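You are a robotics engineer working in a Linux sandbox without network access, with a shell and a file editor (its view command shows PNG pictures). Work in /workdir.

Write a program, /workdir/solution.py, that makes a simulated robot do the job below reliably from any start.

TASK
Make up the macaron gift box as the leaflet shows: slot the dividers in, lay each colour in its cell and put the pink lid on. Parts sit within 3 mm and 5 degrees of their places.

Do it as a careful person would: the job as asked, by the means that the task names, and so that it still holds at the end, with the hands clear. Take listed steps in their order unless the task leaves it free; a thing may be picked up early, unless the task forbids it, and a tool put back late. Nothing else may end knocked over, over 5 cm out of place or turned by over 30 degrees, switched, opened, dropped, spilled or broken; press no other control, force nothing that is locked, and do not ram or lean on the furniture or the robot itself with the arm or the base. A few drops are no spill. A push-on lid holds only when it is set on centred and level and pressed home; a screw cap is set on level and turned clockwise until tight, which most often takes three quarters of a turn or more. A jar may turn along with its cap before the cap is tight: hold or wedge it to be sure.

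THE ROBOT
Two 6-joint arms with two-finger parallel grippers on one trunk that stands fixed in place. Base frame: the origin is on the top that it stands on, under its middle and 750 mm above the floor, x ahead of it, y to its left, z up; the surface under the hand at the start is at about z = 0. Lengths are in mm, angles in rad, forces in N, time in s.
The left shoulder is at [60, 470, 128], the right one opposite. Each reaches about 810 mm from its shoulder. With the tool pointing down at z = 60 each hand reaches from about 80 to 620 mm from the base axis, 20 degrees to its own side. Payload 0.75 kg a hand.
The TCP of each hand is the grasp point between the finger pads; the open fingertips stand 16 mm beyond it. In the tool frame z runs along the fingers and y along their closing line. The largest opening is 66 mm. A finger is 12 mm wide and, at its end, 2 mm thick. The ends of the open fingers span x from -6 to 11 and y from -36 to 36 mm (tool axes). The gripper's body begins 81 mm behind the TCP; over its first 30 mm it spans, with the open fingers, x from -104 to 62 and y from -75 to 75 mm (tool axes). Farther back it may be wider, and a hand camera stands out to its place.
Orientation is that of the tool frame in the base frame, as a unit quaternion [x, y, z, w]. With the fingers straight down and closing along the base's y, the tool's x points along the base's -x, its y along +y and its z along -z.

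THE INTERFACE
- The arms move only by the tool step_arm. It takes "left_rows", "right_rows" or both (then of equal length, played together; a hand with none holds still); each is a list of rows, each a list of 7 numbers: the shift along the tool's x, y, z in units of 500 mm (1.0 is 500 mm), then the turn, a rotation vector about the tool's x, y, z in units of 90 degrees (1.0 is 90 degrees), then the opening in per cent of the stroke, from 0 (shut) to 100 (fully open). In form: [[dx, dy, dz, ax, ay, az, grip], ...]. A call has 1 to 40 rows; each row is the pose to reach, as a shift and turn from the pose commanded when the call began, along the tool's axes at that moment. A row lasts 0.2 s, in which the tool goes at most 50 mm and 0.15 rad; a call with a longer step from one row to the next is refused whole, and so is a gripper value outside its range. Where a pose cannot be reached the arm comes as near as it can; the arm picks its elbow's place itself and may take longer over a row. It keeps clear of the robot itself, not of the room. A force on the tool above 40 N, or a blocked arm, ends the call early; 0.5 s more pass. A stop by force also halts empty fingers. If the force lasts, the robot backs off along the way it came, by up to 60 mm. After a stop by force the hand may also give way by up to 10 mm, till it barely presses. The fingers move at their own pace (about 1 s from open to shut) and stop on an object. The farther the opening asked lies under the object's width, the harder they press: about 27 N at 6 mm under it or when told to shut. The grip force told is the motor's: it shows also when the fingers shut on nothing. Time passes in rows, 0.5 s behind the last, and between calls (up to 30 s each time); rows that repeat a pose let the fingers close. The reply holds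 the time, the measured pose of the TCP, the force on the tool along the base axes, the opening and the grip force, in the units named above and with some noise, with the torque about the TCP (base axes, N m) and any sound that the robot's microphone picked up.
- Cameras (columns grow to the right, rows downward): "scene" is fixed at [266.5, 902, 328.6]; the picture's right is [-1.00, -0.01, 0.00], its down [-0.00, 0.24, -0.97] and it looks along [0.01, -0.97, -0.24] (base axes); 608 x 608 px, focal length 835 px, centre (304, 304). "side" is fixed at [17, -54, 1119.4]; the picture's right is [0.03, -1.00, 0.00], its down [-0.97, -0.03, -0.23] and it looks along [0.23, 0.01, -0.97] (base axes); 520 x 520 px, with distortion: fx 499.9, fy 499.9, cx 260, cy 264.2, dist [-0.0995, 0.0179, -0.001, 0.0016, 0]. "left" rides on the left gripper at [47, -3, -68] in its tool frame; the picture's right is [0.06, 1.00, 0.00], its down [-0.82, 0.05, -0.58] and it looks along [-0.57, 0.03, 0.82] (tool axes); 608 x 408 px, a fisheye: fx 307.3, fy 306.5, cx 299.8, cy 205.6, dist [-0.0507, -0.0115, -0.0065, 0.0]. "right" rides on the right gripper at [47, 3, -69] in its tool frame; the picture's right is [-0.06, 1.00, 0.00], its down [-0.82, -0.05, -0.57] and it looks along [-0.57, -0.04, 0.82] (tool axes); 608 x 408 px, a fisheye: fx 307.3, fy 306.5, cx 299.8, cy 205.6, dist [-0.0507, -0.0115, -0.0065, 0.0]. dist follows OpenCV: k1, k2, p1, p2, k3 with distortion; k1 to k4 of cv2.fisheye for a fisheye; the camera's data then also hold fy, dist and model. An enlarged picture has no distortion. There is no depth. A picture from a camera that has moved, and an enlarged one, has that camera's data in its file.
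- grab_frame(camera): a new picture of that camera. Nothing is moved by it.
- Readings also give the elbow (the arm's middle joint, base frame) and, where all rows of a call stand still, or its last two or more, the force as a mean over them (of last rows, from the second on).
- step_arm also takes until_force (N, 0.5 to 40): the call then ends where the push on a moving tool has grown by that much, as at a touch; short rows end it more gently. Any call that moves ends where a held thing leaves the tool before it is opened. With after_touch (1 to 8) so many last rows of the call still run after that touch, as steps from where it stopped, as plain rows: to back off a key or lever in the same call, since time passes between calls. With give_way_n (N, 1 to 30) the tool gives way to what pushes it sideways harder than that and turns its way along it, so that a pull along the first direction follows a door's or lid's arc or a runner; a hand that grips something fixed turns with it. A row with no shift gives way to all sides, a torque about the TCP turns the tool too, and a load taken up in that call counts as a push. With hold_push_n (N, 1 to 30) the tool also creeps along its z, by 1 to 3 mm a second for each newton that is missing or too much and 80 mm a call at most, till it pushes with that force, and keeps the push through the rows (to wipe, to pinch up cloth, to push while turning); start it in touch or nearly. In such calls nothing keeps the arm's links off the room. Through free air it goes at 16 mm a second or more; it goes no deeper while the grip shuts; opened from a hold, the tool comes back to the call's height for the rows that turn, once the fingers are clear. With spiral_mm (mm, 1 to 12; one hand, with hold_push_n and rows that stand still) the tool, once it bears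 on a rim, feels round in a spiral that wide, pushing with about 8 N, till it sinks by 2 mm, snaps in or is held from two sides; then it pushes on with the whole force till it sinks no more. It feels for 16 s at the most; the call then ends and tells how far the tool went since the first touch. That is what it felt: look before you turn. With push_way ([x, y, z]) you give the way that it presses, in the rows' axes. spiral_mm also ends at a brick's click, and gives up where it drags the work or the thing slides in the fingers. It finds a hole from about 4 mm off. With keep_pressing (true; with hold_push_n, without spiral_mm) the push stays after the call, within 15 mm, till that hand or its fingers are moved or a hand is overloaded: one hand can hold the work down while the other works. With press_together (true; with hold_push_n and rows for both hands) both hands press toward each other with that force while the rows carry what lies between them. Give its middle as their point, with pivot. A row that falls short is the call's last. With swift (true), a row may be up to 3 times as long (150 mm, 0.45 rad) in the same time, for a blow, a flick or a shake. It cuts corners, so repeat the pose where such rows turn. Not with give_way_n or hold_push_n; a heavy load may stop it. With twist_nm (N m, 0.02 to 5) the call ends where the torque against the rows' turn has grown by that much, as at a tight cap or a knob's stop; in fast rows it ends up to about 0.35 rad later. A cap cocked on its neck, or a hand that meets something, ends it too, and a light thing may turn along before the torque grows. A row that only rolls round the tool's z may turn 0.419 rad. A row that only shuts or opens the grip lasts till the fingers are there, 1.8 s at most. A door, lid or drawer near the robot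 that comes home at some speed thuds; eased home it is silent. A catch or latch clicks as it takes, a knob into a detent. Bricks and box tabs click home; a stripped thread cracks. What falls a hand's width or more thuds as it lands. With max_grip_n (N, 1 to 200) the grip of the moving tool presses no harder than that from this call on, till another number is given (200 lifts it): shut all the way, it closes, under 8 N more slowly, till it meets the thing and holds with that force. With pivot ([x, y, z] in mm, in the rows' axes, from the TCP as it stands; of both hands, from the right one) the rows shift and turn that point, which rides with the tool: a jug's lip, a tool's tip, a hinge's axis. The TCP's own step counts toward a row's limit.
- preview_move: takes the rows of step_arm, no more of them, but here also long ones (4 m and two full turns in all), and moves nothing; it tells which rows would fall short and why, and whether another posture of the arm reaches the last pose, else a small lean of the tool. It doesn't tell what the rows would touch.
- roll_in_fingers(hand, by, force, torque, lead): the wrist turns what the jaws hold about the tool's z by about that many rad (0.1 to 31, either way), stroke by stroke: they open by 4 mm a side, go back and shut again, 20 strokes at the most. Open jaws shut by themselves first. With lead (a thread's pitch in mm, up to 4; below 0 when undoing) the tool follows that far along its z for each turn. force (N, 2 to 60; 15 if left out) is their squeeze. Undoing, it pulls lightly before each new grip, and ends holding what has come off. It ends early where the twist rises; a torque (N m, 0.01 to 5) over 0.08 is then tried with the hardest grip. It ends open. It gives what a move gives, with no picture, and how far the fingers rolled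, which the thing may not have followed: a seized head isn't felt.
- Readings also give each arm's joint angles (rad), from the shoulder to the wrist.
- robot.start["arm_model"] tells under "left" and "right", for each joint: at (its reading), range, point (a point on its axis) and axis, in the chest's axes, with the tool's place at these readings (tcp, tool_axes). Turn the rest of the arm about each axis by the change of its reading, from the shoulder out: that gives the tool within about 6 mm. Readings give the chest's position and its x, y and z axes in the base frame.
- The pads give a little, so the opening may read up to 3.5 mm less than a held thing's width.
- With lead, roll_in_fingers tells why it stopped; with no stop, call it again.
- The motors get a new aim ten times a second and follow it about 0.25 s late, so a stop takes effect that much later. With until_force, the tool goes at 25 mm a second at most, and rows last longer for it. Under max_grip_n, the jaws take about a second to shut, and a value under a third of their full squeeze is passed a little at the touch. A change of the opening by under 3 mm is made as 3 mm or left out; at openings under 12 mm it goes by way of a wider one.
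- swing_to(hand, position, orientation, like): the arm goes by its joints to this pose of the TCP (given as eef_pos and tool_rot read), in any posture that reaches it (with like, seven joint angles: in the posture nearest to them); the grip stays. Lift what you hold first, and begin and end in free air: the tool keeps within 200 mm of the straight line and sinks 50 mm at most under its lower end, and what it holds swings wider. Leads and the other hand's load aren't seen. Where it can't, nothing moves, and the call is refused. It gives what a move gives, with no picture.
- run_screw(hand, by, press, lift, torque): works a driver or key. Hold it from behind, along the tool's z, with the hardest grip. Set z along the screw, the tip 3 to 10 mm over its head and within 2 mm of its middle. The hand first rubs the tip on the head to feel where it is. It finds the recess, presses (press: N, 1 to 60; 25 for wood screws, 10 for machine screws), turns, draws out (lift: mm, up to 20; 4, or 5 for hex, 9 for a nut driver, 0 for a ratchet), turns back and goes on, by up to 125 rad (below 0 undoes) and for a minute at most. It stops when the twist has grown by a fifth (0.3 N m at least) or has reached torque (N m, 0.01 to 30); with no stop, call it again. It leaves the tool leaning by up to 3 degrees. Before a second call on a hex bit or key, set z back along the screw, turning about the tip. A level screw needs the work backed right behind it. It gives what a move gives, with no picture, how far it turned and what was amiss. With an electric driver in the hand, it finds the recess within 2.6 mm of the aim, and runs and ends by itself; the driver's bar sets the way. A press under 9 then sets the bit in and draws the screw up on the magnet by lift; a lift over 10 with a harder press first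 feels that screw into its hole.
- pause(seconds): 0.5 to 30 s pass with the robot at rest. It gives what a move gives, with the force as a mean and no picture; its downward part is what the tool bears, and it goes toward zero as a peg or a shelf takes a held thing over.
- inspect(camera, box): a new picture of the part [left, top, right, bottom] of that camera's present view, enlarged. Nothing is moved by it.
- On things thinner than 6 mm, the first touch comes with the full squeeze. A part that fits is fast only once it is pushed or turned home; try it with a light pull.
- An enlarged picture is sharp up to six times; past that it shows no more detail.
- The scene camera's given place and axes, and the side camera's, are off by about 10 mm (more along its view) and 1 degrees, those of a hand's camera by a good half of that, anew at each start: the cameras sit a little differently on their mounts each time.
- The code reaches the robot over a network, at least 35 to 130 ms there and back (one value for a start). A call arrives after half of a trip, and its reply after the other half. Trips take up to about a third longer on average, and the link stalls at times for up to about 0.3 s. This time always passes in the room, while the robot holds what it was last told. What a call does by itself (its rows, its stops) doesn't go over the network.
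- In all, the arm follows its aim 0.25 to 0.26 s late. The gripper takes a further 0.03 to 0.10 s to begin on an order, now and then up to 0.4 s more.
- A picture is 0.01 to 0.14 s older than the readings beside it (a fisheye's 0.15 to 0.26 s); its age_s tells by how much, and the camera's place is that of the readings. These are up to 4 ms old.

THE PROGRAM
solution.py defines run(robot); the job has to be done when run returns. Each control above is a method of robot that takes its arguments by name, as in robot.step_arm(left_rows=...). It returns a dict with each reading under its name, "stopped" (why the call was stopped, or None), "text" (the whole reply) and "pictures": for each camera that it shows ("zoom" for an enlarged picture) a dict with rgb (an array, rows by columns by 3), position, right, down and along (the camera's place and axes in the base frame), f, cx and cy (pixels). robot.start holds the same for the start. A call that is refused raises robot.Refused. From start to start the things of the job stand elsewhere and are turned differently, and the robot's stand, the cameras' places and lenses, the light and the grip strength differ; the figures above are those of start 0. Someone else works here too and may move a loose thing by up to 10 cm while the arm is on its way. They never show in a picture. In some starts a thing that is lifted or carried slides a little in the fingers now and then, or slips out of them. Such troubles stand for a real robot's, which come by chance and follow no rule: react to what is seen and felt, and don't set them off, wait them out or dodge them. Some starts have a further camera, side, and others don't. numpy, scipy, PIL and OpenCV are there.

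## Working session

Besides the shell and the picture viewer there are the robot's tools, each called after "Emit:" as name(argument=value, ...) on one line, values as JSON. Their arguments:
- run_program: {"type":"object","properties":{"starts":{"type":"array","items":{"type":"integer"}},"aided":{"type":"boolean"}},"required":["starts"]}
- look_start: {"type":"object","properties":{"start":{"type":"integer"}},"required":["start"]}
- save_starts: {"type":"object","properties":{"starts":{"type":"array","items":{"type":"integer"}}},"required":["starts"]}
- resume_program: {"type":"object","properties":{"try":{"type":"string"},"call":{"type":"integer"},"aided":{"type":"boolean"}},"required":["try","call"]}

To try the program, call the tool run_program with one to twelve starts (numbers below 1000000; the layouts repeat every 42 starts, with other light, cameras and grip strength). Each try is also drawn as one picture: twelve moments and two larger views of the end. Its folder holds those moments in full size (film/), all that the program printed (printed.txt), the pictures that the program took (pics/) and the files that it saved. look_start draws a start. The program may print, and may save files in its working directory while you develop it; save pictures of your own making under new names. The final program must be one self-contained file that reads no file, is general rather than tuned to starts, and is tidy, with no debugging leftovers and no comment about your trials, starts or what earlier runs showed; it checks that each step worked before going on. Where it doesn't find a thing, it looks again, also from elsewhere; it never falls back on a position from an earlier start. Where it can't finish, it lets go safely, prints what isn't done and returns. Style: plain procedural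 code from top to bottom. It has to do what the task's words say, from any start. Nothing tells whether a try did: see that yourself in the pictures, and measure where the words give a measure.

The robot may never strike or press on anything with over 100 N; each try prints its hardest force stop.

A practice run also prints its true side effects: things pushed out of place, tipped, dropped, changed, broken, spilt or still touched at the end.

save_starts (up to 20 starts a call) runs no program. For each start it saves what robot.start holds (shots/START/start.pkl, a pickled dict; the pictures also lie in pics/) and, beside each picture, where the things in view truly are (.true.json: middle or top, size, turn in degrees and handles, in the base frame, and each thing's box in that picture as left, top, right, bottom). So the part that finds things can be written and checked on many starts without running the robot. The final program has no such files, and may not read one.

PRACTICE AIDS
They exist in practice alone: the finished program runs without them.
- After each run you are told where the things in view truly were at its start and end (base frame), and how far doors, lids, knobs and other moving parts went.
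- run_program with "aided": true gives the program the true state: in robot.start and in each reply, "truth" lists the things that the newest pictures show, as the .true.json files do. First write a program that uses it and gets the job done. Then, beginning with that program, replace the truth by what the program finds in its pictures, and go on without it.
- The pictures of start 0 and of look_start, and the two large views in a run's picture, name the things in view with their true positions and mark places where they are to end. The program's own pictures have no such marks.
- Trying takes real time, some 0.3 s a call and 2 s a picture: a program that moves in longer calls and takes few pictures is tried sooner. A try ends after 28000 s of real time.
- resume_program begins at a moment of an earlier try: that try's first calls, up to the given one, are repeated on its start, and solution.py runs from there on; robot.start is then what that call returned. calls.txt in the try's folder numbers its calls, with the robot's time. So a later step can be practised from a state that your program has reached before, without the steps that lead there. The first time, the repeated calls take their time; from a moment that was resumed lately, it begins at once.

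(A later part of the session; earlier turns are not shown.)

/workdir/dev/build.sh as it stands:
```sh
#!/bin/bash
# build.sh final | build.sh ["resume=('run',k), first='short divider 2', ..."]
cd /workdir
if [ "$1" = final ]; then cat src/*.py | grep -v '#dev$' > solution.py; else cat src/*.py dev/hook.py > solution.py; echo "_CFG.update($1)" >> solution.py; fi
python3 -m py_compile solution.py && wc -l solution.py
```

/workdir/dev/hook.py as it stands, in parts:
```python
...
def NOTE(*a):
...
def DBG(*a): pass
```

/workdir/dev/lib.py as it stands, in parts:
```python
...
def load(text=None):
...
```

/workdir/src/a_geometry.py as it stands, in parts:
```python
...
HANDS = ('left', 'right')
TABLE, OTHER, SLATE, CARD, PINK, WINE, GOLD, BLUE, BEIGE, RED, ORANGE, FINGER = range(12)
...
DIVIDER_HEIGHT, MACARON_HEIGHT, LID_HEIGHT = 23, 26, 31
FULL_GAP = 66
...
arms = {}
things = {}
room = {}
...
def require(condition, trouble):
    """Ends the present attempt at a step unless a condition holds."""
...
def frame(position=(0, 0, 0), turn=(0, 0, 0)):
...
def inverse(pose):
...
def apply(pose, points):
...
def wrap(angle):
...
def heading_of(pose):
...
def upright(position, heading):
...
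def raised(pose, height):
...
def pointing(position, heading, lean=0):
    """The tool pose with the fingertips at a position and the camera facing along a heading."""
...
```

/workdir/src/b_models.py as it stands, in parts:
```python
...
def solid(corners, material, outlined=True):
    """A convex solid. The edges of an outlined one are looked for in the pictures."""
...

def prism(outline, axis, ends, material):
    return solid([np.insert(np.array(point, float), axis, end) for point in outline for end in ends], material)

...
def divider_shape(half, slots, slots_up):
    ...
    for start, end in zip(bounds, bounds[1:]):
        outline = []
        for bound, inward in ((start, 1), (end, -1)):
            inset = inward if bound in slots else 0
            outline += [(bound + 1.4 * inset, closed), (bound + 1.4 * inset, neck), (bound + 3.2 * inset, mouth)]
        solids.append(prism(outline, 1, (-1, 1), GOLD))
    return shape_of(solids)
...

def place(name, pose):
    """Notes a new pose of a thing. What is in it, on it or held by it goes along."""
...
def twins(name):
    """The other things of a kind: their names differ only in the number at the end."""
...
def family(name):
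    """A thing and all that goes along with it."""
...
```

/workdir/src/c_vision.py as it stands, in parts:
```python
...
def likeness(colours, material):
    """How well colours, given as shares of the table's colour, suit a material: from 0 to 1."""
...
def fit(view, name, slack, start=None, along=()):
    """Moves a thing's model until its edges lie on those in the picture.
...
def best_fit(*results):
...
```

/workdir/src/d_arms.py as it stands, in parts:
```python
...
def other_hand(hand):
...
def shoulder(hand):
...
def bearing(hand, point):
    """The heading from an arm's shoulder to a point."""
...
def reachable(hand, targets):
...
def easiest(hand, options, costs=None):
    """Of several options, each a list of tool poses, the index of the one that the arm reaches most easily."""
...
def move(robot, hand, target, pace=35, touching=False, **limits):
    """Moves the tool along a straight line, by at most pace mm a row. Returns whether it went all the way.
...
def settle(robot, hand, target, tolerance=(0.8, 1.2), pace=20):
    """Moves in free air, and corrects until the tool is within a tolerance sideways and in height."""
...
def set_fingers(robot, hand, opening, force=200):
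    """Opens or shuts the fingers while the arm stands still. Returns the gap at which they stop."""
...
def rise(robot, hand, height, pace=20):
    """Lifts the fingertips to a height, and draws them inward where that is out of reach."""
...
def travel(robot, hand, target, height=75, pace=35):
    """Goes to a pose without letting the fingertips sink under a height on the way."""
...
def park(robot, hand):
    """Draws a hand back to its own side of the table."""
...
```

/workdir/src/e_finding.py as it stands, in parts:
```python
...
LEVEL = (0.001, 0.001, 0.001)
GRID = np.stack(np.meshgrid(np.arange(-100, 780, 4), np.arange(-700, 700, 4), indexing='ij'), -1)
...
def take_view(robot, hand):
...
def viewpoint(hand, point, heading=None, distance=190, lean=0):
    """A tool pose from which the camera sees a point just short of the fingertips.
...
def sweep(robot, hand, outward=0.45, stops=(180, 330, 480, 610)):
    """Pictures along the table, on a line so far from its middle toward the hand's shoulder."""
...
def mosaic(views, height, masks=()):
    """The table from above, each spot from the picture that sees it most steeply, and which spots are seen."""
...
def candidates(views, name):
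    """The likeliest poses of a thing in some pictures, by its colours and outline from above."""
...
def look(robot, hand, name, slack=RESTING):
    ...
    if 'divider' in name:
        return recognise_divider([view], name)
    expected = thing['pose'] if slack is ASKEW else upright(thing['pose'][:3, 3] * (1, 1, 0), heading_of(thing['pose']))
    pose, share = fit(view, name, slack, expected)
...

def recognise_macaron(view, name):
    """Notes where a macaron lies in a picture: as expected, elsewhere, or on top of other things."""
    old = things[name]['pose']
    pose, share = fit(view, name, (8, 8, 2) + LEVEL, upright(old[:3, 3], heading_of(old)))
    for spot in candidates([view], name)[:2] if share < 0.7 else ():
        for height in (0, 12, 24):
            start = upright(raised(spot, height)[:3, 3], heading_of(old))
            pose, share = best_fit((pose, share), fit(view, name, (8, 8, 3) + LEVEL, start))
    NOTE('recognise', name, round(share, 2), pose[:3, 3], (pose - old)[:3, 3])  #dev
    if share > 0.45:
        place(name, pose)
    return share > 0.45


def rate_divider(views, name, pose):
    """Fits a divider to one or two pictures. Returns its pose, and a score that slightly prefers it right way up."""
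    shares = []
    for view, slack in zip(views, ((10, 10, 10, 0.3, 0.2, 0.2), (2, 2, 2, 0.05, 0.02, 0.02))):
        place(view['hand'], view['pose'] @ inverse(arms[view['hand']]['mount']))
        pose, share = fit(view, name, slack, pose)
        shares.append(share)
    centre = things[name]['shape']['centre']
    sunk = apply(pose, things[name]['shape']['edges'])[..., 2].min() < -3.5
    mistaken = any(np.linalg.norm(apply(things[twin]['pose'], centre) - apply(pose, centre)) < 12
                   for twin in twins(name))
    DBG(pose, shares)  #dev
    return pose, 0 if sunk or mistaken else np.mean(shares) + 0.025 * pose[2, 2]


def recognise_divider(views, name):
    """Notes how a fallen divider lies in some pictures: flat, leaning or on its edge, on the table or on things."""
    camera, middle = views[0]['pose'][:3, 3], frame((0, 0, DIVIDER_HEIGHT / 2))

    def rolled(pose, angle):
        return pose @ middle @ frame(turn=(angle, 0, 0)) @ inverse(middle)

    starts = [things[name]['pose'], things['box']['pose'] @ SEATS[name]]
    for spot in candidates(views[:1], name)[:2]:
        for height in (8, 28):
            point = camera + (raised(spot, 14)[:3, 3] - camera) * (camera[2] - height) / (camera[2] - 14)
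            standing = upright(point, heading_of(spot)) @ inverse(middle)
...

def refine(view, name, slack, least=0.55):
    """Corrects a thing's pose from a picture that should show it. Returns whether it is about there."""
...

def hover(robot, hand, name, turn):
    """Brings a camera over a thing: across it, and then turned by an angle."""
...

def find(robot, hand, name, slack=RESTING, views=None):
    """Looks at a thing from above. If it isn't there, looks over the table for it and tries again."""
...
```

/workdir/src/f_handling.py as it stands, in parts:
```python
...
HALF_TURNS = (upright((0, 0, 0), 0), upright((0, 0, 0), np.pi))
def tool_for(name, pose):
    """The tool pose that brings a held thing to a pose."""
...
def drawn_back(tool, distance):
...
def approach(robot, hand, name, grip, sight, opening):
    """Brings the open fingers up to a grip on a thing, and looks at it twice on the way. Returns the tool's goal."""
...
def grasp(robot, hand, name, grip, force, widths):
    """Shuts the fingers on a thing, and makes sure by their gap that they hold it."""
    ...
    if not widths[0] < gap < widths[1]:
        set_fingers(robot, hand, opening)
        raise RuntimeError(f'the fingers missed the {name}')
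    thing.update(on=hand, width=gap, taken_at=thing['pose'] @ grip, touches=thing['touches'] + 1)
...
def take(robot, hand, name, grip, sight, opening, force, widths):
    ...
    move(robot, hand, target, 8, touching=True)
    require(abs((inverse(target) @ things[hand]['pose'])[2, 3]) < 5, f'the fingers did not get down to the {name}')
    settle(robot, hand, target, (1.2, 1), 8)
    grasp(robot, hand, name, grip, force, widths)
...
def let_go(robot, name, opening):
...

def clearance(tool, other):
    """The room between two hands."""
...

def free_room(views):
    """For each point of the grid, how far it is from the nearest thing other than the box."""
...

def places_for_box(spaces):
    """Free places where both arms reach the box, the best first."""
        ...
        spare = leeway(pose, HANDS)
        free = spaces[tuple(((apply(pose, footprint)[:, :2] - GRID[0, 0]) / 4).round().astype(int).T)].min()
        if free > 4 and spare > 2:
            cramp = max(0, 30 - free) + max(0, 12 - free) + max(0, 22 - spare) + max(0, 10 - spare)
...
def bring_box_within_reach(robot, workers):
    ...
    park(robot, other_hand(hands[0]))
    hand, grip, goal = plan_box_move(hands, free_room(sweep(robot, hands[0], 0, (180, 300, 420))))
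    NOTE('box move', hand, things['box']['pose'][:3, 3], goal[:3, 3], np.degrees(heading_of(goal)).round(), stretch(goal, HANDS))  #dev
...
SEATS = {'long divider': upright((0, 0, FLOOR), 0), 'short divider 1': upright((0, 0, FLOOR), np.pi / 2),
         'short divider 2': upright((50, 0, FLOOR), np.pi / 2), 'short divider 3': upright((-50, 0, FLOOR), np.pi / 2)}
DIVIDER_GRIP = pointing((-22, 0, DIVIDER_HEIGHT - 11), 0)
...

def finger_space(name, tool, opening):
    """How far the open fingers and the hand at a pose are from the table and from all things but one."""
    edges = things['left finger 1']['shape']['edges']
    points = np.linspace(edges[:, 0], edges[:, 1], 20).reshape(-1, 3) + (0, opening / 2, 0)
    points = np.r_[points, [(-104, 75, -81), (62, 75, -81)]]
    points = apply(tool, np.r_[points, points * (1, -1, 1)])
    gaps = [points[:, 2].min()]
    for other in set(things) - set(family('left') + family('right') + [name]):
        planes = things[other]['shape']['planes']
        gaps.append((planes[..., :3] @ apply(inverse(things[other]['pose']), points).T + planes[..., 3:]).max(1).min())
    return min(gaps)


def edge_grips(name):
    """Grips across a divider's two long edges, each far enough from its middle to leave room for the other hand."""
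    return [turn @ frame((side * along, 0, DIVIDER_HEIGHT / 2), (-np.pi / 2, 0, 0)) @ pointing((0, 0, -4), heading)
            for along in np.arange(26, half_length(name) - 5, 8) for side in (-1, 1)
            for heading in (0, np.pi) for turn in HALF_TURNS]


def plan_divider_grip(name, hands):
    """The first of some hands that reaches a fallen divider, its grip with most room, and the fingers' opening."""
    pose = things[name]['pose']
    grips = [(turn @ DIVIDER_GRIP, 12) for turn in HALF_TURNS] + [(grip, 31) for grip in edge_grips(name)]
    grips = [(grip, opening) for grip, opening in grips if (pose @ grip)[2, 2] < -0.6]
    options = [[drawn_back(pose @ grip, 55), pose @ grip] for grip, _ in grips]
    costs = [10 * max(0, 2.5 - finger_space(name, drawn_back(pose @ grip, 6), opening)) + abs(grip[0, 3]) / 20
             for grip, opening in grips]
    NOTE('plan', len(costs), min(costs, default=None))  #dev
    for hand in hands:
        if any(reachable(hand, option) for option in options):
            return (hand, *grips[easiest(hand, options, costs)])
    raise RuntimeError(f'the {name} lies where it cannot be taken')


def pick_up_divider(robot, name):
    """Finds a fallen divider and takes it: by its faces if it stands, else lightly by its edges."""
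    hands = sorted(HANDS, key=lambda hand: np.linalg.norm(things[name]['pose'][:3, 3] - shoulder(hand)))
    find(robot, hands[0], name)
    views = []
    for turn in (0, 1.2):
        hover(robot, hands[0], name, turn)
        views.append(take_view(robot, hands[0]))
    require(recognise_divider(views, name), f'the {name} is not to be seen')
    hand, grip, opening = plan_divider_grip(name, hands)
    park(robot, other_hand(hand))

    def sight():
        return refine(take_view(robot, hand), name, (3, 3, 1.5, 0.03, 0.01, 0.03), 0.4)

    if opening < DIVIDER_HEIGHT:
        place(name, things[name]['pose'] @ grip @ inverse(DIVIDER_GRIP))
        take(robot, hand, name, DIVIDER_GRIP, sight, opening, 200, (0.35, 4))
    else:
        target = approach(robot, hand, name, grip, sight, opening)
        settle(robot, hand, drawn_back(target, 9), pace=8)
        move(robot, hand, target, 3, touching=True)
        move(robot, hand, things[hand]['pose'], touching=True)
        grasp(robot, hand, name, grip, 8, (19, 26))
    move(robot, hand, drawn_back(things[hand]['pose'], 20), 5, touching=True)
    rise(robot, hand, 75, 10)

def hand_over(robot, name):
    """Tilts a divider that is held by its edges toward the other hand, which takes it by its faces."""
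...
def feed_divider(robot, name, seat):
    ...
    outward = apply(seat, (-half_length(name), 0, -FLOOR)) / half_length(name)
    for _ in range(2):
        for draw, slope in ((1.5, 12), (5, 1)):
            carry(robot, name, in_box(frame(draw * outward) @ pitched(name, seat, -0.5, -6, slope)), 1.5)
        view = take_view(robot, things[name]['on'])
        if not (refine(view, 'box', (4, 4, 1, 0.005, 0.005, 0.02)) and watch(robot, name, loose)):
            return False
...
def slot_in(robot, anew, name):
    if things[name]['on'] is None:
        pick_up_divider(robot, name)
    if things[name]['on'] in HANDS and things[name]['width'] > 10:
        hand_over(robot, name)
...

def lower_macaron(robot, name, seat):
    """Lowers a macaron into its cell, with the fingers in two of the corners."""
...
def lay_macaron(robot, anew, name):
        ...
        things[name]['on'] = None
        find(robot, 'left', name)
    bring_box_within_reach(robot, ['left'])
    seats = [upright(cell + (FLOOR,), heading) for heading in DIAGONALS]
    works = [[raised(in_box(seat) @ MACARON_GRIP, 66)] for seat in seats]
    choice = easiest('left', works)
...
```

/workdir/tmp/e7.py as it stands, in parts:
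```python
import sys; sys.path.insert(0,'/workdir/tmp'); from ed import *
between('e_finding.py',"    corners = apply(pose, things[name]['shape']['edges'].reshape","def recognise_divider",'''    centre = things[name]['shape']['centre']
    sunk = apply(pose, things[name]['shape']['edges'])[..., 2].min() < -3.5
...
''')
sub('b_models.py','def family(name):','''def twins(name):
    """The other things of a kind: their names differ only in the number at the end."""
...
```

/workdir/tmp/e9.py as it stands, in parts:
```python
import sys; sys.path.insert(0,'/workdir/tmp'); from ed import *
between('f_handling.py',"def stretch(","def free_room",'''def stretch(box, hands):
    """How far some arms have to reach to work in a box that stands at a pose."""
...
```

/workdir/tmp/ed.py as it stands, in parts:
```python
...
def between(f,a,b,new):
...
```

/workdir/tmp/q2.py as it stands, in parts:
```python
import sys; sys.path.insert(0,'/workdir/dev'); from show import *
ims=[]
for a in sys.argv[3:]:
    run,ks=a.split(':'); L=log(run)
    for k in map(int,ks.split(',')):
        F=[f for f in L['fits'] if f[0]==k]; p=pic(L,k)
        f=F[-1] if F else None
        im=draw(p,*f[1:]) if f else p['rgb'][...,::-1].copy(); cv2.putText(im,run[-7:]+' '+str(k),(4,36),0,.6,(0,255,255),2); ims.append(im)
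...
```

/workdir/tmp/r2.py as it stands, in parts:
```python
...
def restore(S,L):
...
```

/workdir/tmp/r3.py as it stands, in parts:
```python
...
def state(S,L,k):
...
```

```bash
cd /workdir && for d in runs/026*; do echo == $d; grep -A2 -E "TROUB" $d/notes.txt | grep -E "recognise|TROUB.*(not|no longer)" | cut -c1-110 | sed 's/macaron //'; grep -c nudge $d/notes.txt; done; python3 - <<'E'
import sys; sys.path.insert(0,'/workdir/dev'); from show import *
L=log('026_start43'); print([(i+1) for i,c in enumerate(L['calls']) if c[0]=='grab_frame' and 205<i<260])
E
```

```text
== runs/026_start42
[225] recognise blue 1 0.95 [267.75 100.39   1.87] [ 87.45  43.44 -71.74]
[228] recognise blue 1 0.97 [268.68 101.04   0.42] [ 0.93  0.64 -1.45]
[321] recognise orange 1 0.86 [295.48  18.71   6.99] [-0.82  3.16 -2.84]
[357] recognise red 2 0.97 [192.11 -32.75   5.45] [ 47.69  -4.35 -76.12]
[438] recognise orange 2 1.0 [201.7   78.86   1.47] [  5.17  91.84 -75.04]
[441] recognise orange 2 1.0 [201.79  79.13   1.09] [ 0.1   0.27 -0.38]
[466] TROUBLE the blue 2 is no longer where it was 
[474] recognise blue 2 0.97 [244.01 226.51   3.1 ] [ 24.   -42.32  -2.02]
[476] recognise blue 2 1.0 [244.53 224.98   4.06] [ 0.52 -1.54  0.96]
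[518] recognise beige 2 1.0 [263.49 342.18   4.21] [ -0.19  -0.23 -42.38]
[520] recognise beige 2 1.0 [263.91 341.65   4.55] [ 0.42 -0.53  0.33]
0
== runs/026_start43
[219] recognise blue 1 0.37 [209.25  66.33   1.98] [ 52.23  27.02 -73.17]
[235] recognise blue 1 0.32 [209.52  63.96   3.96] [ 1.52 -8.04 -0.04]
[235] TROUBLE the blue 1 is not to be seen 
[240] recognise blue 1 0.37 [209.31  66.74   3.28] [ 52.29  27.43 -71.87]
[256] recognise blue 1 0.28 [207.63  64.51  15.88] [-0.37 -3.49 11.88]
[256] TROUBLE the blue 1 is not to be seen 
[261] recognise blue 1 0.33 [209.01  67.89   4.36] [ 51.99  28.57 -70.79]
[277] recognise blue 1 0.31 [207.28  64.28   4.47] [-0.72 -7.72  0.47]
[277] TROUBLE the blue 1 is not to be seen 
[282] recognise blue 1 0.32 [208.71  67.46   4.7 ] [ 51.69  28.15 -70.45]
[298] recognise blue 1 0.28 [204.01  65.1   27.2 ] [-3.99 -6.9  23.2 ]
[298] TROUBLE the blue 1 is not to be seen 
0
== runs/026_start44
[222] recognise blue 1 1.0 [210.05 105.     1.69] [ 36.32  39.04 -71.33]
[225] recognise blue 1 1.0 [209.23 105.91   1.73] [-0.82  0.91  0.04]
[290] recognise red 1 0.92 [241.95  21.01   8.55] [  0.69   0.93 -29.15]
[346] recognise red 2 1.0 [275.71 277.63   4.31] [ -0.12   1.04 -52.2 ]
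[348] recognise red 2 1.0 [275.46 277.05   5.07] [-0.25 -0.57  0.76]
[409] recognise blue 2 0.95 [189.63 323.17   3.82] [ -3.91  35.55 -51.84]
[411] recognise blue 2 0.99 [188.25 323.92   4.95] [-1.38  0.75  1.13]
[457] recognise beige 2 0.74 [294.15 -30.65   5.13] [  1.61  -1.79 -31.57]
0
== runs/026_start45
[125] recognise short divider 1 1.02 [ 330.05 -286.54   18.25] [-0.02 -0.01  1.  ] 84.0
[129] recognise short divider 1 0.96 [ 330.6  -285.7    19.48] [-0.01 -0.04  1.  ] 84.0
[259] recognise blue 1 1.0 [269.75 288.35   3.93] [  2.19  -0.88 -51.31]
[261] recognise blue 1 0.99 [269.07 287.99   4.8 ] [-0.68 -0.36  0.87]
[263] TROUBLE the blue 1 is no longer where it was 
[271] recognise blue 1 0.95 [290.39 267.01   3.55] [ 0.68  0.72 -0.62]
[273] recognise blue 1 0.97 [290.1  266.54   4.16] [-0.3  -0.47  0.62]
[313] recognise beige 1 1.0 [215.42  94.08   2.4 ] [ 19.41  69.61 -75.57]
[316] recognise beige 1 0.99 [215.6   92.63   1.8 ] [ 0.18 -1.45 -0.6 ]
[352] recognise red 1 1.0 [420.23 228.05   1.43] [  1.76   0.18 -42.36]
[355] recognise red 1 0.99 [419.52 227.63   4.  ] [-0.71 -0.42  2.57]
[396] recognise orange 1 1.0 [272.83 217.15   3.78] [  0.16   0.32 -39.63]
[398] recognise orange 1 1.0 [272.9  216.58   4.88] [ 0.06 -0.56  1.1 ]
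[436] recognise red 2 0.98 [348.39 221.13   2.19] [  1.61   0.02 -42.08]
[439] recognise red 2 1.0 [347.38 221.28   4.13] [-1.01  0.15  1.95]
[488] recognise orange 2 1.0 [192.86 -35.11   4.63] [  2.82  -1.53 -33.1 ]
[528] recognise blue 2 0.95 [355.98 146.87   2.15] [ 20.87  29.24 -58.1 ]
[531] recognise blue 2 0.99 [355.21 146.8    4.42] [-0.78 -0.07  2.27]
0
[217, 219, 221, 223, 225, 227, 229, 231, 233, 235, 238, 240, 242, 244, 246, 248, 250, 252, 254, 256, 259]
```

```bash
cd /workdir && python3 tmp/q2.py 3 600 026_start43:217,219,235 026_start42:355,357,223
```

```text
(no output)
```

View /workdir/tmp/a.png

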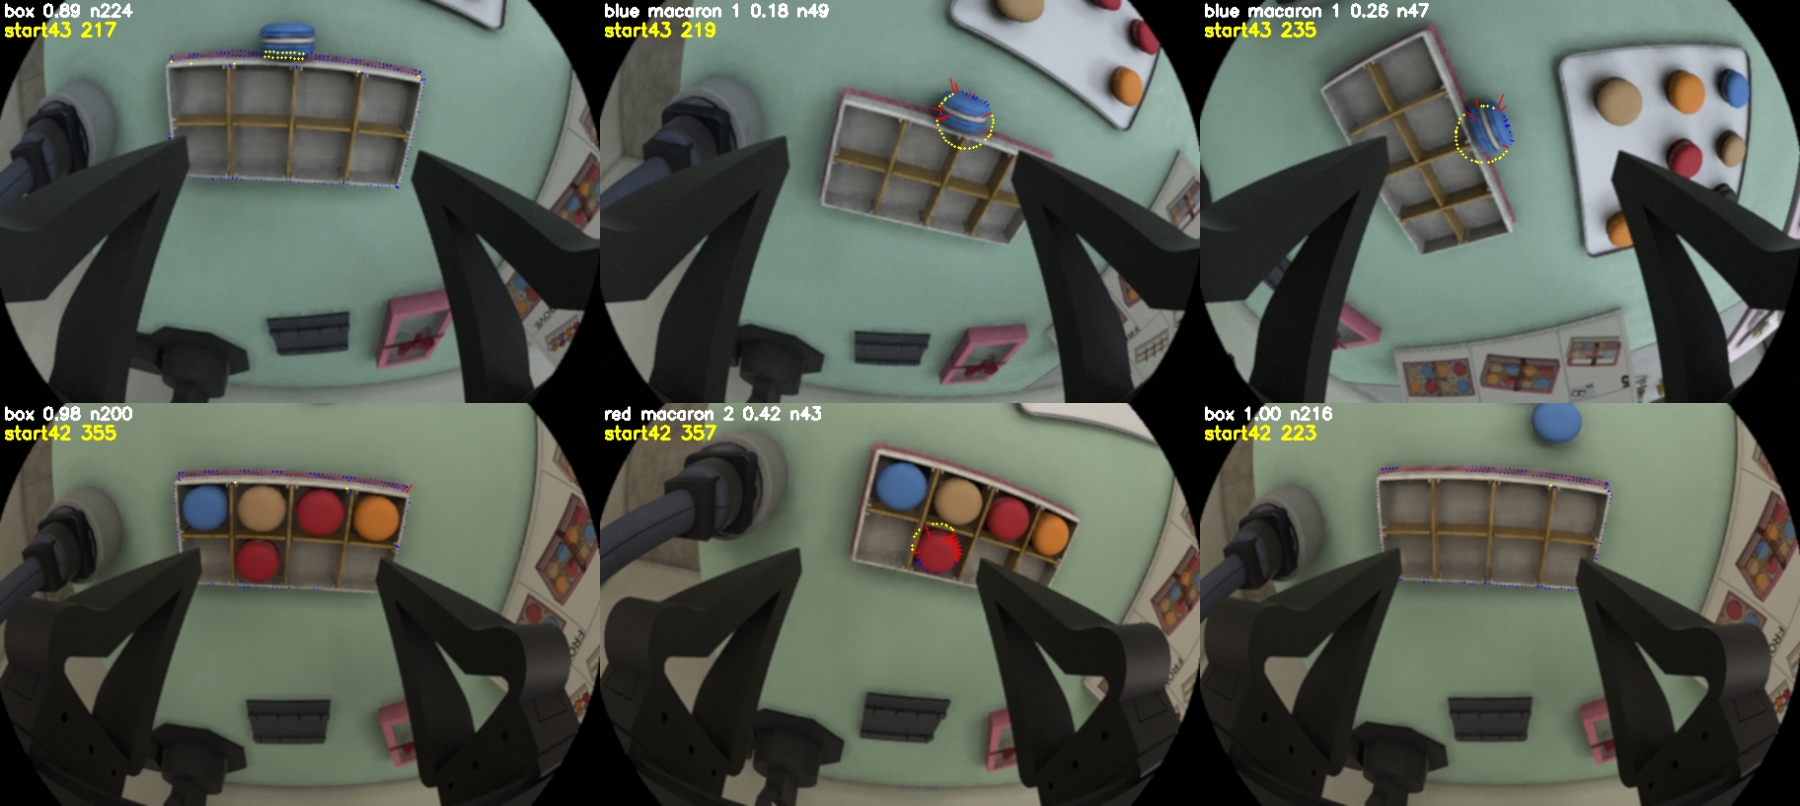

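```bash
cd /workdir && cp -r src old/src_026 && cat > tmp/e10.py <<'E'
import sys; sys.path.insert(0,'/workdir/tmp'); from ed import *
e='e_finding.py'; f='f_handling.py'
sub(e,"        return recognise_divider([view], name)\n","        return recognise_fallen([view], name)\n")
between(e,"def recognise_macaron","def refine",'''def recognise_macaron(view, name):
    """Notes where a macaron is in a picture: as expected, elsewhere, on top of other things, or not lying flat."""
    old = things[name]['pose']
    pose, share = fit(view, name, (8, 8, 2) + LEVEL, upright(old[:3, 3], heading_of(old)))
    for spot in candidates([view], name)[:2] if share < 0.7 else ():
        for height in (0, 12, 24):
            start = upright(raised(spot, height)[:3, 3], heading_of(old))
            pose, share = best_fit((pose, share), fit(view, name, (8, 8, 3) + LEVEL, start))
    NOTE('recognise', name, round(share, 2), pose[:3, 3], (pose - old)[:3, 3])  #dev
    if share < 0.7 and recognise_fallen([view], name, max(0.55, share + 0.2)):
        return True
    if share > 0.45:
        place(name, pose)
    return share > 0.45


def rate_pose(views, name, pose):
    """Fits a fallen thing to some pictures in turn. Returns its pose, and a score that slightly prefers it upright."""
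    slacks = ((10, 10, 10, 0.3, 0.2, 0.2), (4, 4, 4, 0.1, 0.04, 0.04), (2, 2, 2, 0.05, 0.02, 0.02))
    shares, centre = [], things[name]['shape']['centre']
    for view, slack in zip(views, slacks):
        place(view['hand'], view['pose'] @ inverse(arms[view['hand']]['mount']))
        pose, share = fit(view, name, slack, pose)
        shares.append(share)
    sunk = outline(name, pose)[:, 2].min() < -3.5
    mistaken = any(np.linalg.norm(middle_of(twin) - apply(pose, centre)) < 12 for twin in twins(name))
    DBG(pose, shares)  #dev
    return pose, 0 if sunk or mistaken else np.mean(shares) + 0.01 * pose[2, 2]


def recognise_fallen(views, name, least=0.55):
    """Notes how a fallen thing lies in some pictures: flat, leaning or on its edge, on the table or on other things."""
    camera, centre = views[0]['pose'][:3, 3], frame(things[name]['shape']['centre'])

    def rolled(pose, angle):
        return pose @ centre @ frame(turn=(angle, 0, 0)) @ inverse(centre)

    starts = [things[name]['pose']]
    if name in SEATS:
        starts.append(things['box']['pose'] @ SEATS[name])
        heights, turns, rolls = (8, 28), (0,), (0, 0.8, -0.8, 1.57, -1.57, 2.4, -2.4)
    else:
        heights, turns, rolls = (22, 36), np.arange(4) * np.pi / 4, (0.6, -0.6, 1.57)
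    for spot, height, turn, roll in product(candidates(views[:1], name)[:2], heights, turns, rolls):
        point = camera + (raised(spot, 14)[:3, 3] - camera) * (camera[2] - height) / (camera[2] - 14)
        starts.append(rolled(upright(point, heading_of(spot) + turn) @ inverse(centre), roll))
    best = best_fit(*(rate_pose(views, name, start) for start in starts))
    pose, score = best_fit(best, rate_pose(views, name, rolled(best[0], np.pi)))
    if score > least:
        place(name, pose)
    NOTE('fallen', len(views), name, round(score, 2), apply(pose, centre[:3, 3]), pose[2, :3], np.degrees(heading_of(pose)).round())  #dev
    return score > least


''')
between(e,"def hover(","def find(",'''def hover(robot, hand, name, turn, aside=0):
    """Brings a camera over a thing: across it, then turned by an angle, then moved to the side."""
    point = middle_of(name) * (1, 1, 0)
    outward = bearing(hand, point)
    heading = outward + wrap(2 * (heading_of(things[name]['pose']) + turn - outward) + np.pi) / 2
    travel(robot, hand, viewpoint(hand, apply(upright(point, heading), (0, aside, 0)), heading))


def study(robot, hand, name):
    """Looks at a fallen thing from above and from two sides to make out how it lies."""
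    views = []
    for turn, aside in ((0, 0), (np.pi / 2, 70), (np.pi / 2, -70)):
        hover(robot, hand, name, turn, aside)
        views.append(take_view(robot, hand))
    require(recognise_fallen(views, name), f'the {name} is not to be seen')


''')
sub('b_models.py',"def place(name, pose):",'''def middle_of(name):
    return apply(things[name]['pose'], things[name]['shape']['centre'])


def outline(name, pose):
    """Points along the edges of a thing at a pose."""
    edges = things[name]['shape']['edges']
    return apply(pose, np.linspace(edges[:, 0], edges[:, 1], 10).reshape(-1, 3))


def place(name, pose):''')
sub('b_models.py',"def prism(outline, axis, ends, material):\n    return solid([np.insert(np.array(point, float), axis, end) for point in outline for","def prism(section, axis, ends, material):\n    return solid([np.insert(np.array(point, float), axis, end) for point in section for")
s=open('/workdir/src/b_models.py').read().replace("        outline = []","        section = []").replace("            outline += ","            section += ").replace("prism(outline, 1","prism(section, 1"); open('/workdir/src/b_models.py','w').write(s)
# handling
between(f,"def finger_space","def edge_grips","")
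between(f,"def free_room","def places_for_box","")
sub(f,"def clearance(tool, other):",'''def finger_space(name, tool, opening):
    """How far the open fingers and the hand at a pose are from the table and from all things but one."""
    points = np.r_[outline('left finger 1', frame((0, opening / 2, 0))), [(-104, 75, -81), (62, 75, -81)]]
    points = apply(tool, np.r_[points, points * (1, -1, 1)])
    gaps = [points[:, 2].min()]
    for other in set(things) - set(family('left') + family('right') + [name]):
        planes, within = things[other]['shape']['planes'], apply(inverse(things[other]['pose']), points)
        gaps.append((planes[..., :3] @ within.T + planes[..., 3:]).max(1).min())
    return min(gaps)


def free_room(robot, hand, masks=()):
    """Looks over the table. Returns how far each point of the grid is from all things but the masking ones."""
    colours, seen = mosaic(sweep(robot, hand, 0, (180, 300, 420)), 11, masks)
    taken = (seen & (likeness(colours, TABLE) < 0.2)).astype(np.uint8)
    return 4 * cv2.distanceTransform(1 - cv2.morphologyEx(taken, cv2.MORPH_OPEN, np.ones((3, 3))), cv2.DIST_L2, 5)


def room_round(points, spaces):
    """How far some points are from the nearest thing on a map of the free room."""
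    return spaces[tuple(((points[:, :2] - GRID[0, 0]) / 4).round().astype(int).T)].min()


def tip_over(robot, name):
    """Carries a thing that is held on edge to a free spot, leans it there and lets it sink onto its face."""
    hand, pose = things[name]['on'], frame(-middle_of(name)) @ things[name]['pose']
    face = pose[:3, np.ptp(outline(name, frame()), axis=0).argmin()]
    face = face if face[2] > 0 else -face
    hinge = np.cross(face, (0, 0, 1))
    pose = frame(turn=max(0, 0.55 - np.arcsin(face[2])) * hinge / np.linalg.norm(hinge)) @ pose
    pose = raised(pose, 2 - outline(name, pose)[:, 2].min())
    spaces = free_room(robot, hand)
    poses = [upright((x, y, 0), heading) @ pose for x, y, heading in
             product(range(180, 420, 30), range(-240, 250, 30), np.arange(8) * np.pi / 4)]
    poses.sort(key=lambda pose: np.linalg.norm((pose[:3, 3] - shoulder(hand))[:2]) / 20
               - min(45, room_round(outline(name, pose), spaces)))
    tools = [tool_for(name, pose) for pose in poses[:120]]
    costs = [rank / 10 + max(0, 5 - finger_space(name, tool, FULL_GAP / 2)) for rank, tool in enumerate(tools)]
    tool = tools[easiest(hand, [[raised(tool, 60), tool] for tool in tools], costs)]
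    NOTE('tip over', name, tool[:3, 3], tool[2, :3])  #dev
    require(travel(robot, hand, raised(tool, 25), pace=20), f'there is no place to lay the {name} down')
    move(robot, hand, tool, 6, touching=True)
    let_go(robot, name, arms[hand]['gap'] + 10)


def clearance(tool, other):''')
sub(f,"        free = spaces[tuple(((apply(pose, footprint)[:, :2] - GRID[0, 0]) / 4).round().astype(int).T)].min()\n","        free = room_round(apply(pose, footprint), spaces)\n")
sub(f,"free_room(sweep(robot, hands[0], 0, (180, 300, 420)))","free_room(robot, hands[0], family('box'))")
sub(f,'''    require(abs((inverse(target) @ things[hand]['pose'])[2, 3]) < 5, f'the fingers did not get down to the {name}')
''','''    if abs((inverse(target) @ things[hand]['pose'])[2, 3]) > 5:
        arms[hand]['balks'].append(target)
        raise RuntimeError(f'the fingers did not get down to the {name}')
''')
sub(f,'''        set_fingers(robot, hand, opening)
        raise''','''        arms[hand]['balks'].append(things[hand]['pose'])
        set_fingers(robot, hand, opening)
        raise''')
between(f,"def plan_divider_grip","def hand_over",'''def plan_divider_grip(name, hands):
    """The first of some hands that reaches a fallen divider, its grip with most room, and the fingers' opening."""
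    pose, overturned = things[name]['pose'], frame((0, 0, DIVIDER_HEIGHT), (np.pi, 0, 0))
    grips = [(way_up @ turn @ DIVIDER_GRIP, 12) for way_up in (frame(), overturned) for turn in HALF_TURNS]
    grips += [(grip, 31) for grip in edge_grips(name)]
    grips = [(grip, opening) for grip, opening in grips if (pose @ grip)[2, 2] < -0.6]
    options = [[drawn_back(pose @ grip, 55), pose @ grip] for grip, _ in grips]
    costs = [10 * max(0, 2.5 - finger_space(name, drawn_back(pose @ grip, 6), opening)) + abs(grip[0, 3]) / 20
             for grip, opening in grips]
    NOTE('plan', len(costs), min(costs, default=None))  #dev
    for hand in hands:
        if any(reachable(hand, option) for option in options):
            return (hand, *grips[easiest(hand, options, costs)])
    raise RuntimeError(f'the {name} lies where it cannot be taken')


def pick_up_divider(robot, name):
    """Finds a fallen divider and takes it: by its faces if it stands, else lightly by its edges.

    One that stands upside down is laid flat first.
    """
    hands = sorted(HANDS, key=lambda hand: np.linalg.norm(middle_of(name) - shoulder(hand)))
    find(robot, hands[0], name)
    study(robot, hands[0], name)
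    hand, grip, opening = plan_divider_grip(name, hands)
    park(robot, other_hand(hand))
    by_faces, upside_down = opening < DIVIDER_HEIGHT, grip[2, 2] > 0.5

    def sight():
        return refine(take_view(robot, hand), name, (3, 3, 1.5, 0.03, 0.01, 0.03), 0.4)

    if by_faces and not upside_down:
        place(name, things[name]['pose'] @ grip @ inverse(DIVIDER_GRIP))
        grip = DIVIDER_GRIP
    if by_faces:
        take(robot, hand, name, grip, sight, opening, 200, (0.35, 4))
    else:
        target = approach(robot, hand, name, grip, sight, opening)
        settle(robot, hand, drawn_back(target, 9), pace=8)
        move(robot, hand, target, 3, touching=True)
        move(robot, hand, things[hand]['pose'], touching=True)
        grasp(robot, hand, name, grip, 8, (19, 26))
    move(robot, hand, drawn_back(things[hand]['pose'], 20), 5, touching=True)
    rise(robot, hand, 75, 10)
    if upside_down:
        tip_over(robot, name)


''')
sub(f,'''    if things[name]['on'] is None:
        pick_up_divider(robot, name)
''','''    for _ in range(2):
        if things[name]['on'] is None:
            pick_up_divider(robot, name)
    require(things[name]['on'], f'the {name} is upside down')
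''')
sub(f,"def lower_macaron",'''def lay_macaron_flat(robot, name):
    """Takes a macaron that leans or stands on its edge where the fingers have room, and tips it over."""
    study(robot, 'left', name)
    pose, points = things[name]['pose'], outline(name, things[name]['pose'])
    turns = np.arange(16) * np.pi / 8
    tools = [pointing(middle_of(name) - (0, 0, 1), np.arctan2(pose[1, 2], pose[0, 2]) + turn) for turn in turns]
    openings = [np.ptp(points @ tool[:3, 1]) + 6 for tool in tools]
    costs = [10 * max(0, 2 - finger_space(name, tool, opening)) + 8 * abs(np.sin(2 * turn))
             for tool, opening, turn in zip(tools, openings, turns)]
    choice = easiest('left', [[raised(tool, 55), tool] for tool in tools], costs)
    NOTE('plan', turns[choice], openings[choice], costs[choice])  #dev
    take(robot, 'left', name, inverse(pose) @ tools[choice],
         lambda: refine(take_view(robot, 'left'), name, (3, 3, 2, 0.03, 0.03, 0.01), 0.3), openings[choice], 3, (20, 46))
    rise(robot, 'left', 75, 10)
    tip_over(robot, name)
    find(robot, 'left', name)


def lower_macaron''')
sub(f,'''        find(robot, 'left', name)
    bring_box''','''        find(robot, 'left', name)
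        if abs(things[name]['pose'][2, 2]) < 0.97:
            lay_macaron_flat(robot, name)
    bring_box''')
E
python3 tmp/e10.py; dev/build.sh ""; cat > tmp/t3.py <<'E'
import sys; sys.path.insert(0,'/workdir/tmp'); from r3 import *
for run,n,ks in (('026_start43','blue macaron 1',(219,)),('026_start43','blue macaron 1',(235,)),('026_start43','blue macaron 1',(219,235,217))):
    L=log(run); S=restore(load(),L); vs=[state(S,L,k) for k in ks]; R=[]
    S.DBG=lambda p,s:R.append((np.mean(s),np.array(s),S.apply(p,S.things[n]['shape']['centre']),p[:3,2]))
    t=time.time(); print(run,ks); S.recognise_fallen(vs,n)
    seen=[]
    for r in sorted(R,key=lambda r:-r[0]):
        if not any(abs(r[3]@q[3])>.97 and np.linalg.norm(r[2]-q[2])<4 for q in seen): seen.append(r)
    for r in seen[:3]: print('    ',*r[1:])
    print('   t',round(time.time()-t))
E
python3 tmp/t3.py
```

```text
1904 solution.py
026_start43 (219,)
fallen 1 blue macaron 1 0.96 [208.07  68.93  19.61] [0.   0.92 0.39] -4.0
     [0.95] [208.07  68.93  19.61] [-0.07 -0.92  0.39]
     [0.93] [207.92  69.99  19.91] [ 0.04 -1.    0.06]
     [0.41] [204.99  77.28  35.89] [0.48 0.88 0.03]
   t 12
026_start43 (235,)
fallen 1 blue macaron 1 0.94 [207.8   69.15  20.51] [-0.02 -0.99 -0.15] 0.0
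     [0.94] [207.8   69.15  20.51] [-0.01  0.99 -0.15]
     [0.55] [206.67  69.26  24.16] [-0.12  0.98  0.13]
     [0.41] [208.29  68.38  18.79] [ 0.04 -0.17  0.99]
   t 7
026_start43 (219, 235, 217)
fallen 3 blue macaron 1 0.91 [208.5   68.68  17.71] [-0.    1.    0.03] 3.0
     [0.89 0.88 0.95] [208.5   68.68  17.71] [ 0.05 -1.    0.03]
     [0.9  0.85 0.46] [209.06  66.82  17.15] [-0.07 -0.97  0.25]
     [0.42 0.34 0.32] [208.47  68.23  20.88] [ 0.39 -0.45  0.81]
   t 10
```

```bash
cd /workdir && sed -i 's|hinge / np.linalg.norm(hinge)) @ pose|hinge / (np.linalg.norm(hinge) + 1e-9)) @ pose|' src/f_handling.py && python3 - <<'E'
import sys; sys.path.insert(0,'/workdir/dev'); from show import *
for r in ('026_start43','024_start2'):
    L=log(r); print(L.get('extra'), len(L['calls']), [(i+1,c[0],c[2].get('clock')) for i,c in enumerate(L['calls']) if i+1 in (215,216,217,119,120,121)])
E
sed -n 215,220p runs/026_start43/calls.txt | cut -c1-80; sed -n 119,123p runs/024_start2/calls.txt | cut -c1-80; dev/build.sh "resume=('026_start43',216), first='blue macaron 1', last='blue macaron 1', tries=3"
```

```text
[213] 299 [(119, 'step_arm', 256.0), (120, 'step_arm', 257.7), (121, 'grab_frame', None), (215, 'step_arm', 412.3), (216, 'step_arm', 417.9), (217, 'grab_frame', None)]
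[115] 127 [(119, 'step_arm', 313.8), (120, 'step_arm', 320.0), (121, 'step_arm', 323.1)]
215 405.8 s step_arm
216 412.3 s step_arm
217 417.9 s step_arm
218 418.0 s grab_frame
219 420.3 s step_arm
220 420.4 s grab_frame
119 312.1 s step_arm
120 313.8 s step_arm
121 320.0 s step_arm
122 323.1 s step_arm
123 323.1 s grab_frame
1904 solution.py
```

Emit:
resume_program(try="026_start43", call=217)

```text
start 43: the program ran to its end; ended at 542 s after 67 calls; force stops 0; side effects: none; picture: runs/027_start43/film.png
truly, at the start (base frame, mm): gift box middle [445.0, -43.0, 13.0], turned 111.0 degrees; long divider middle [316.0, -350.0, 20.0], turned -80.0 degrees; short divider middle [221.0, -367.0, 20.0], turned -80.0 degrees; short divider middle [253.0, -362.0, 20.0], turned -80.0 degrees; short divider middle [284.0, -356.0, 20.0], turned -80.0 degrees; red macaron middle [303.0, 245.0, 17.0], turned -95.0 degrees; orange macaron middle [370.0, 167.0, 17.0], turned -58.0 degrees; blue macaron middle [237.0, 324.0, 17.0], turned -21.0 degrees; beige macaron middle [225.0, 178.0, 17.0], turned 16.0 degrees; blue macaron middle [298.0, 173.0, 17.0], turned -84.0 degrees; beige macaron middle [309.0, 318.0, 17.0], turned -47.0 degrees; red macaron middle [376.0, 240.0, 17.0], turned -10.0 degrees; orange macaron middle [231.0, 251.0, 17.0], turned 27.0 degrees; gift box lid middle [450.0, -351.0, 26.0], turned -80.0 degrees; square tray middle [303.0, 245.0, 6.0], turned -95.0 degrees; black macaron middle [382.0, 312.0, 17.0], turned -95.0 degrees
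truly, at the end (base frame, mm): gift box middle [221.0, 0.0, 13.0], turned 180.0 degrees; long divider middle [221.0, 1.0, 16.0], turned 0.0 degrees; short divider middle [172.0, 1.0, 16.0], turned 90.0 degrees; short divider middle [271.0, 0.0, 16.0], turned -91.0 degrees; short divider middle [221.0, 1.0, 16.0], turned -91.0 degrees; red macaron middle [303.0, 245.0, 17.0], turned -95.0 degrees; orange macaron middle [370.0, 167.0, 17.0], turned -58.0 degrees; blue macaron middle [237.0, 324.0, 17.0], turned -21.0 degrees; beige macaron middle [225.0, 178.0, 17.0], turned 16.0 degrees; blue macaron middle [147.0, 26.0, 17.0], turned 62.0 degrees; beige macaron middle [309.0, 318.0, 17.0], turned -47.0 degrees; red macaron middle [376.0, 240.0, 17.0], turned -10.0 degrees; orange macaron middle [231.0, 251.0, 17.0], turned 27.0 degrees; gift box lid middle [450.0, -351.0, 26.0], turned -80.0 degrees; divider rack middle [272.0, -358.0, 8.0], turned -80.0 degrees; black macaron middle [382.0, 312.0, 17.0], turned -95.0 degrees
The gift box is made up.
```

```bash
cd /workdir && cut -c1-150 runs/027_start43/notes.txt | head -24; dev/build.sh "last='short divider 3', tries=5, drop=dict(names=['divider'], range=[(70,300),(100,260),(300,420)], p=1), seed=5"
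```

```text
[4] recognise blue macaron 1 0.29 [208.74  63.38   3.74] [ 51.72  24.07 -71.41]
[4] fallen 1 blue macaron 1 0.92 [208.47  68.37  18.11] [-0.03  0.97  0.22] -2.0
[10] fallen 3 blue macaron 1 0.91 [208.86  69.15  17.73] [-0.01  1.    0.04] 3.0
[10] plan 0.0 46.39547803957316 0.0
[13] refine left blue macaron 1 0.94 [-0.54  2.58 -0.01 -0.15  0.4   0.04]
[15] refine left blue macaron 1 0.95 [ 0.11  0.33  0.17 -0.19  0.13 -0.04]
[20] take blue macaron 1 39.4 [0.16 0.32 0.44]
[27] tip over blue macaron 1 [385.25  29.72  38.1 ] [-0.49  0.   -0.87]
[36] recognise blue macaron 1 0.98 [368.04  24.34   0.52] [-10.37  -3.99 -17.45]
[39] recognise blue macaron 1 1.0 [368.59  24.09   1.45] [ 0.55 -0.25  0.93]
[41] recognise blue macaron 1 1.0 [368.73  24.18   1.2 ] [ 0.15  0.09 -0.25]
[50] take blue macaron 1 40.0 [-0.31 -1.62 -0.75]
[56] refine left box 0.99 [-0.02  0.31  0.16 -0.04  0.11  0.01]
[56] refine left blue macaron 1 0.96 [-0.35 -0.09 -0.4  -0.    0.    0.  ]
[57] carry [ 0.81  0.14 -0.31 -0.06 -0.01 -0.05] 40.0
[60] refine left box 0.99 [ 0.26 -0.36  0.24  0.02 -0.05 -0.23]
[60] refine left blue macaron 1 0.67 [ 0.05 -0.    0.23 -0.    0.    0.  ]
[60] release [0.22 0.17 1.27]
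[65] refine left box 0.97 [-0.23  0.37 -0.45 -0.07  0.04  0.06]
[65] refine left blue macaron 1 0.84 [ 0.95 -0.41  0.06 -0.   -0.    0.  ]
[65] lies (-75, 25) [0.96 0.38 0.06]
[67] cpu 23
1904 solution.py
```

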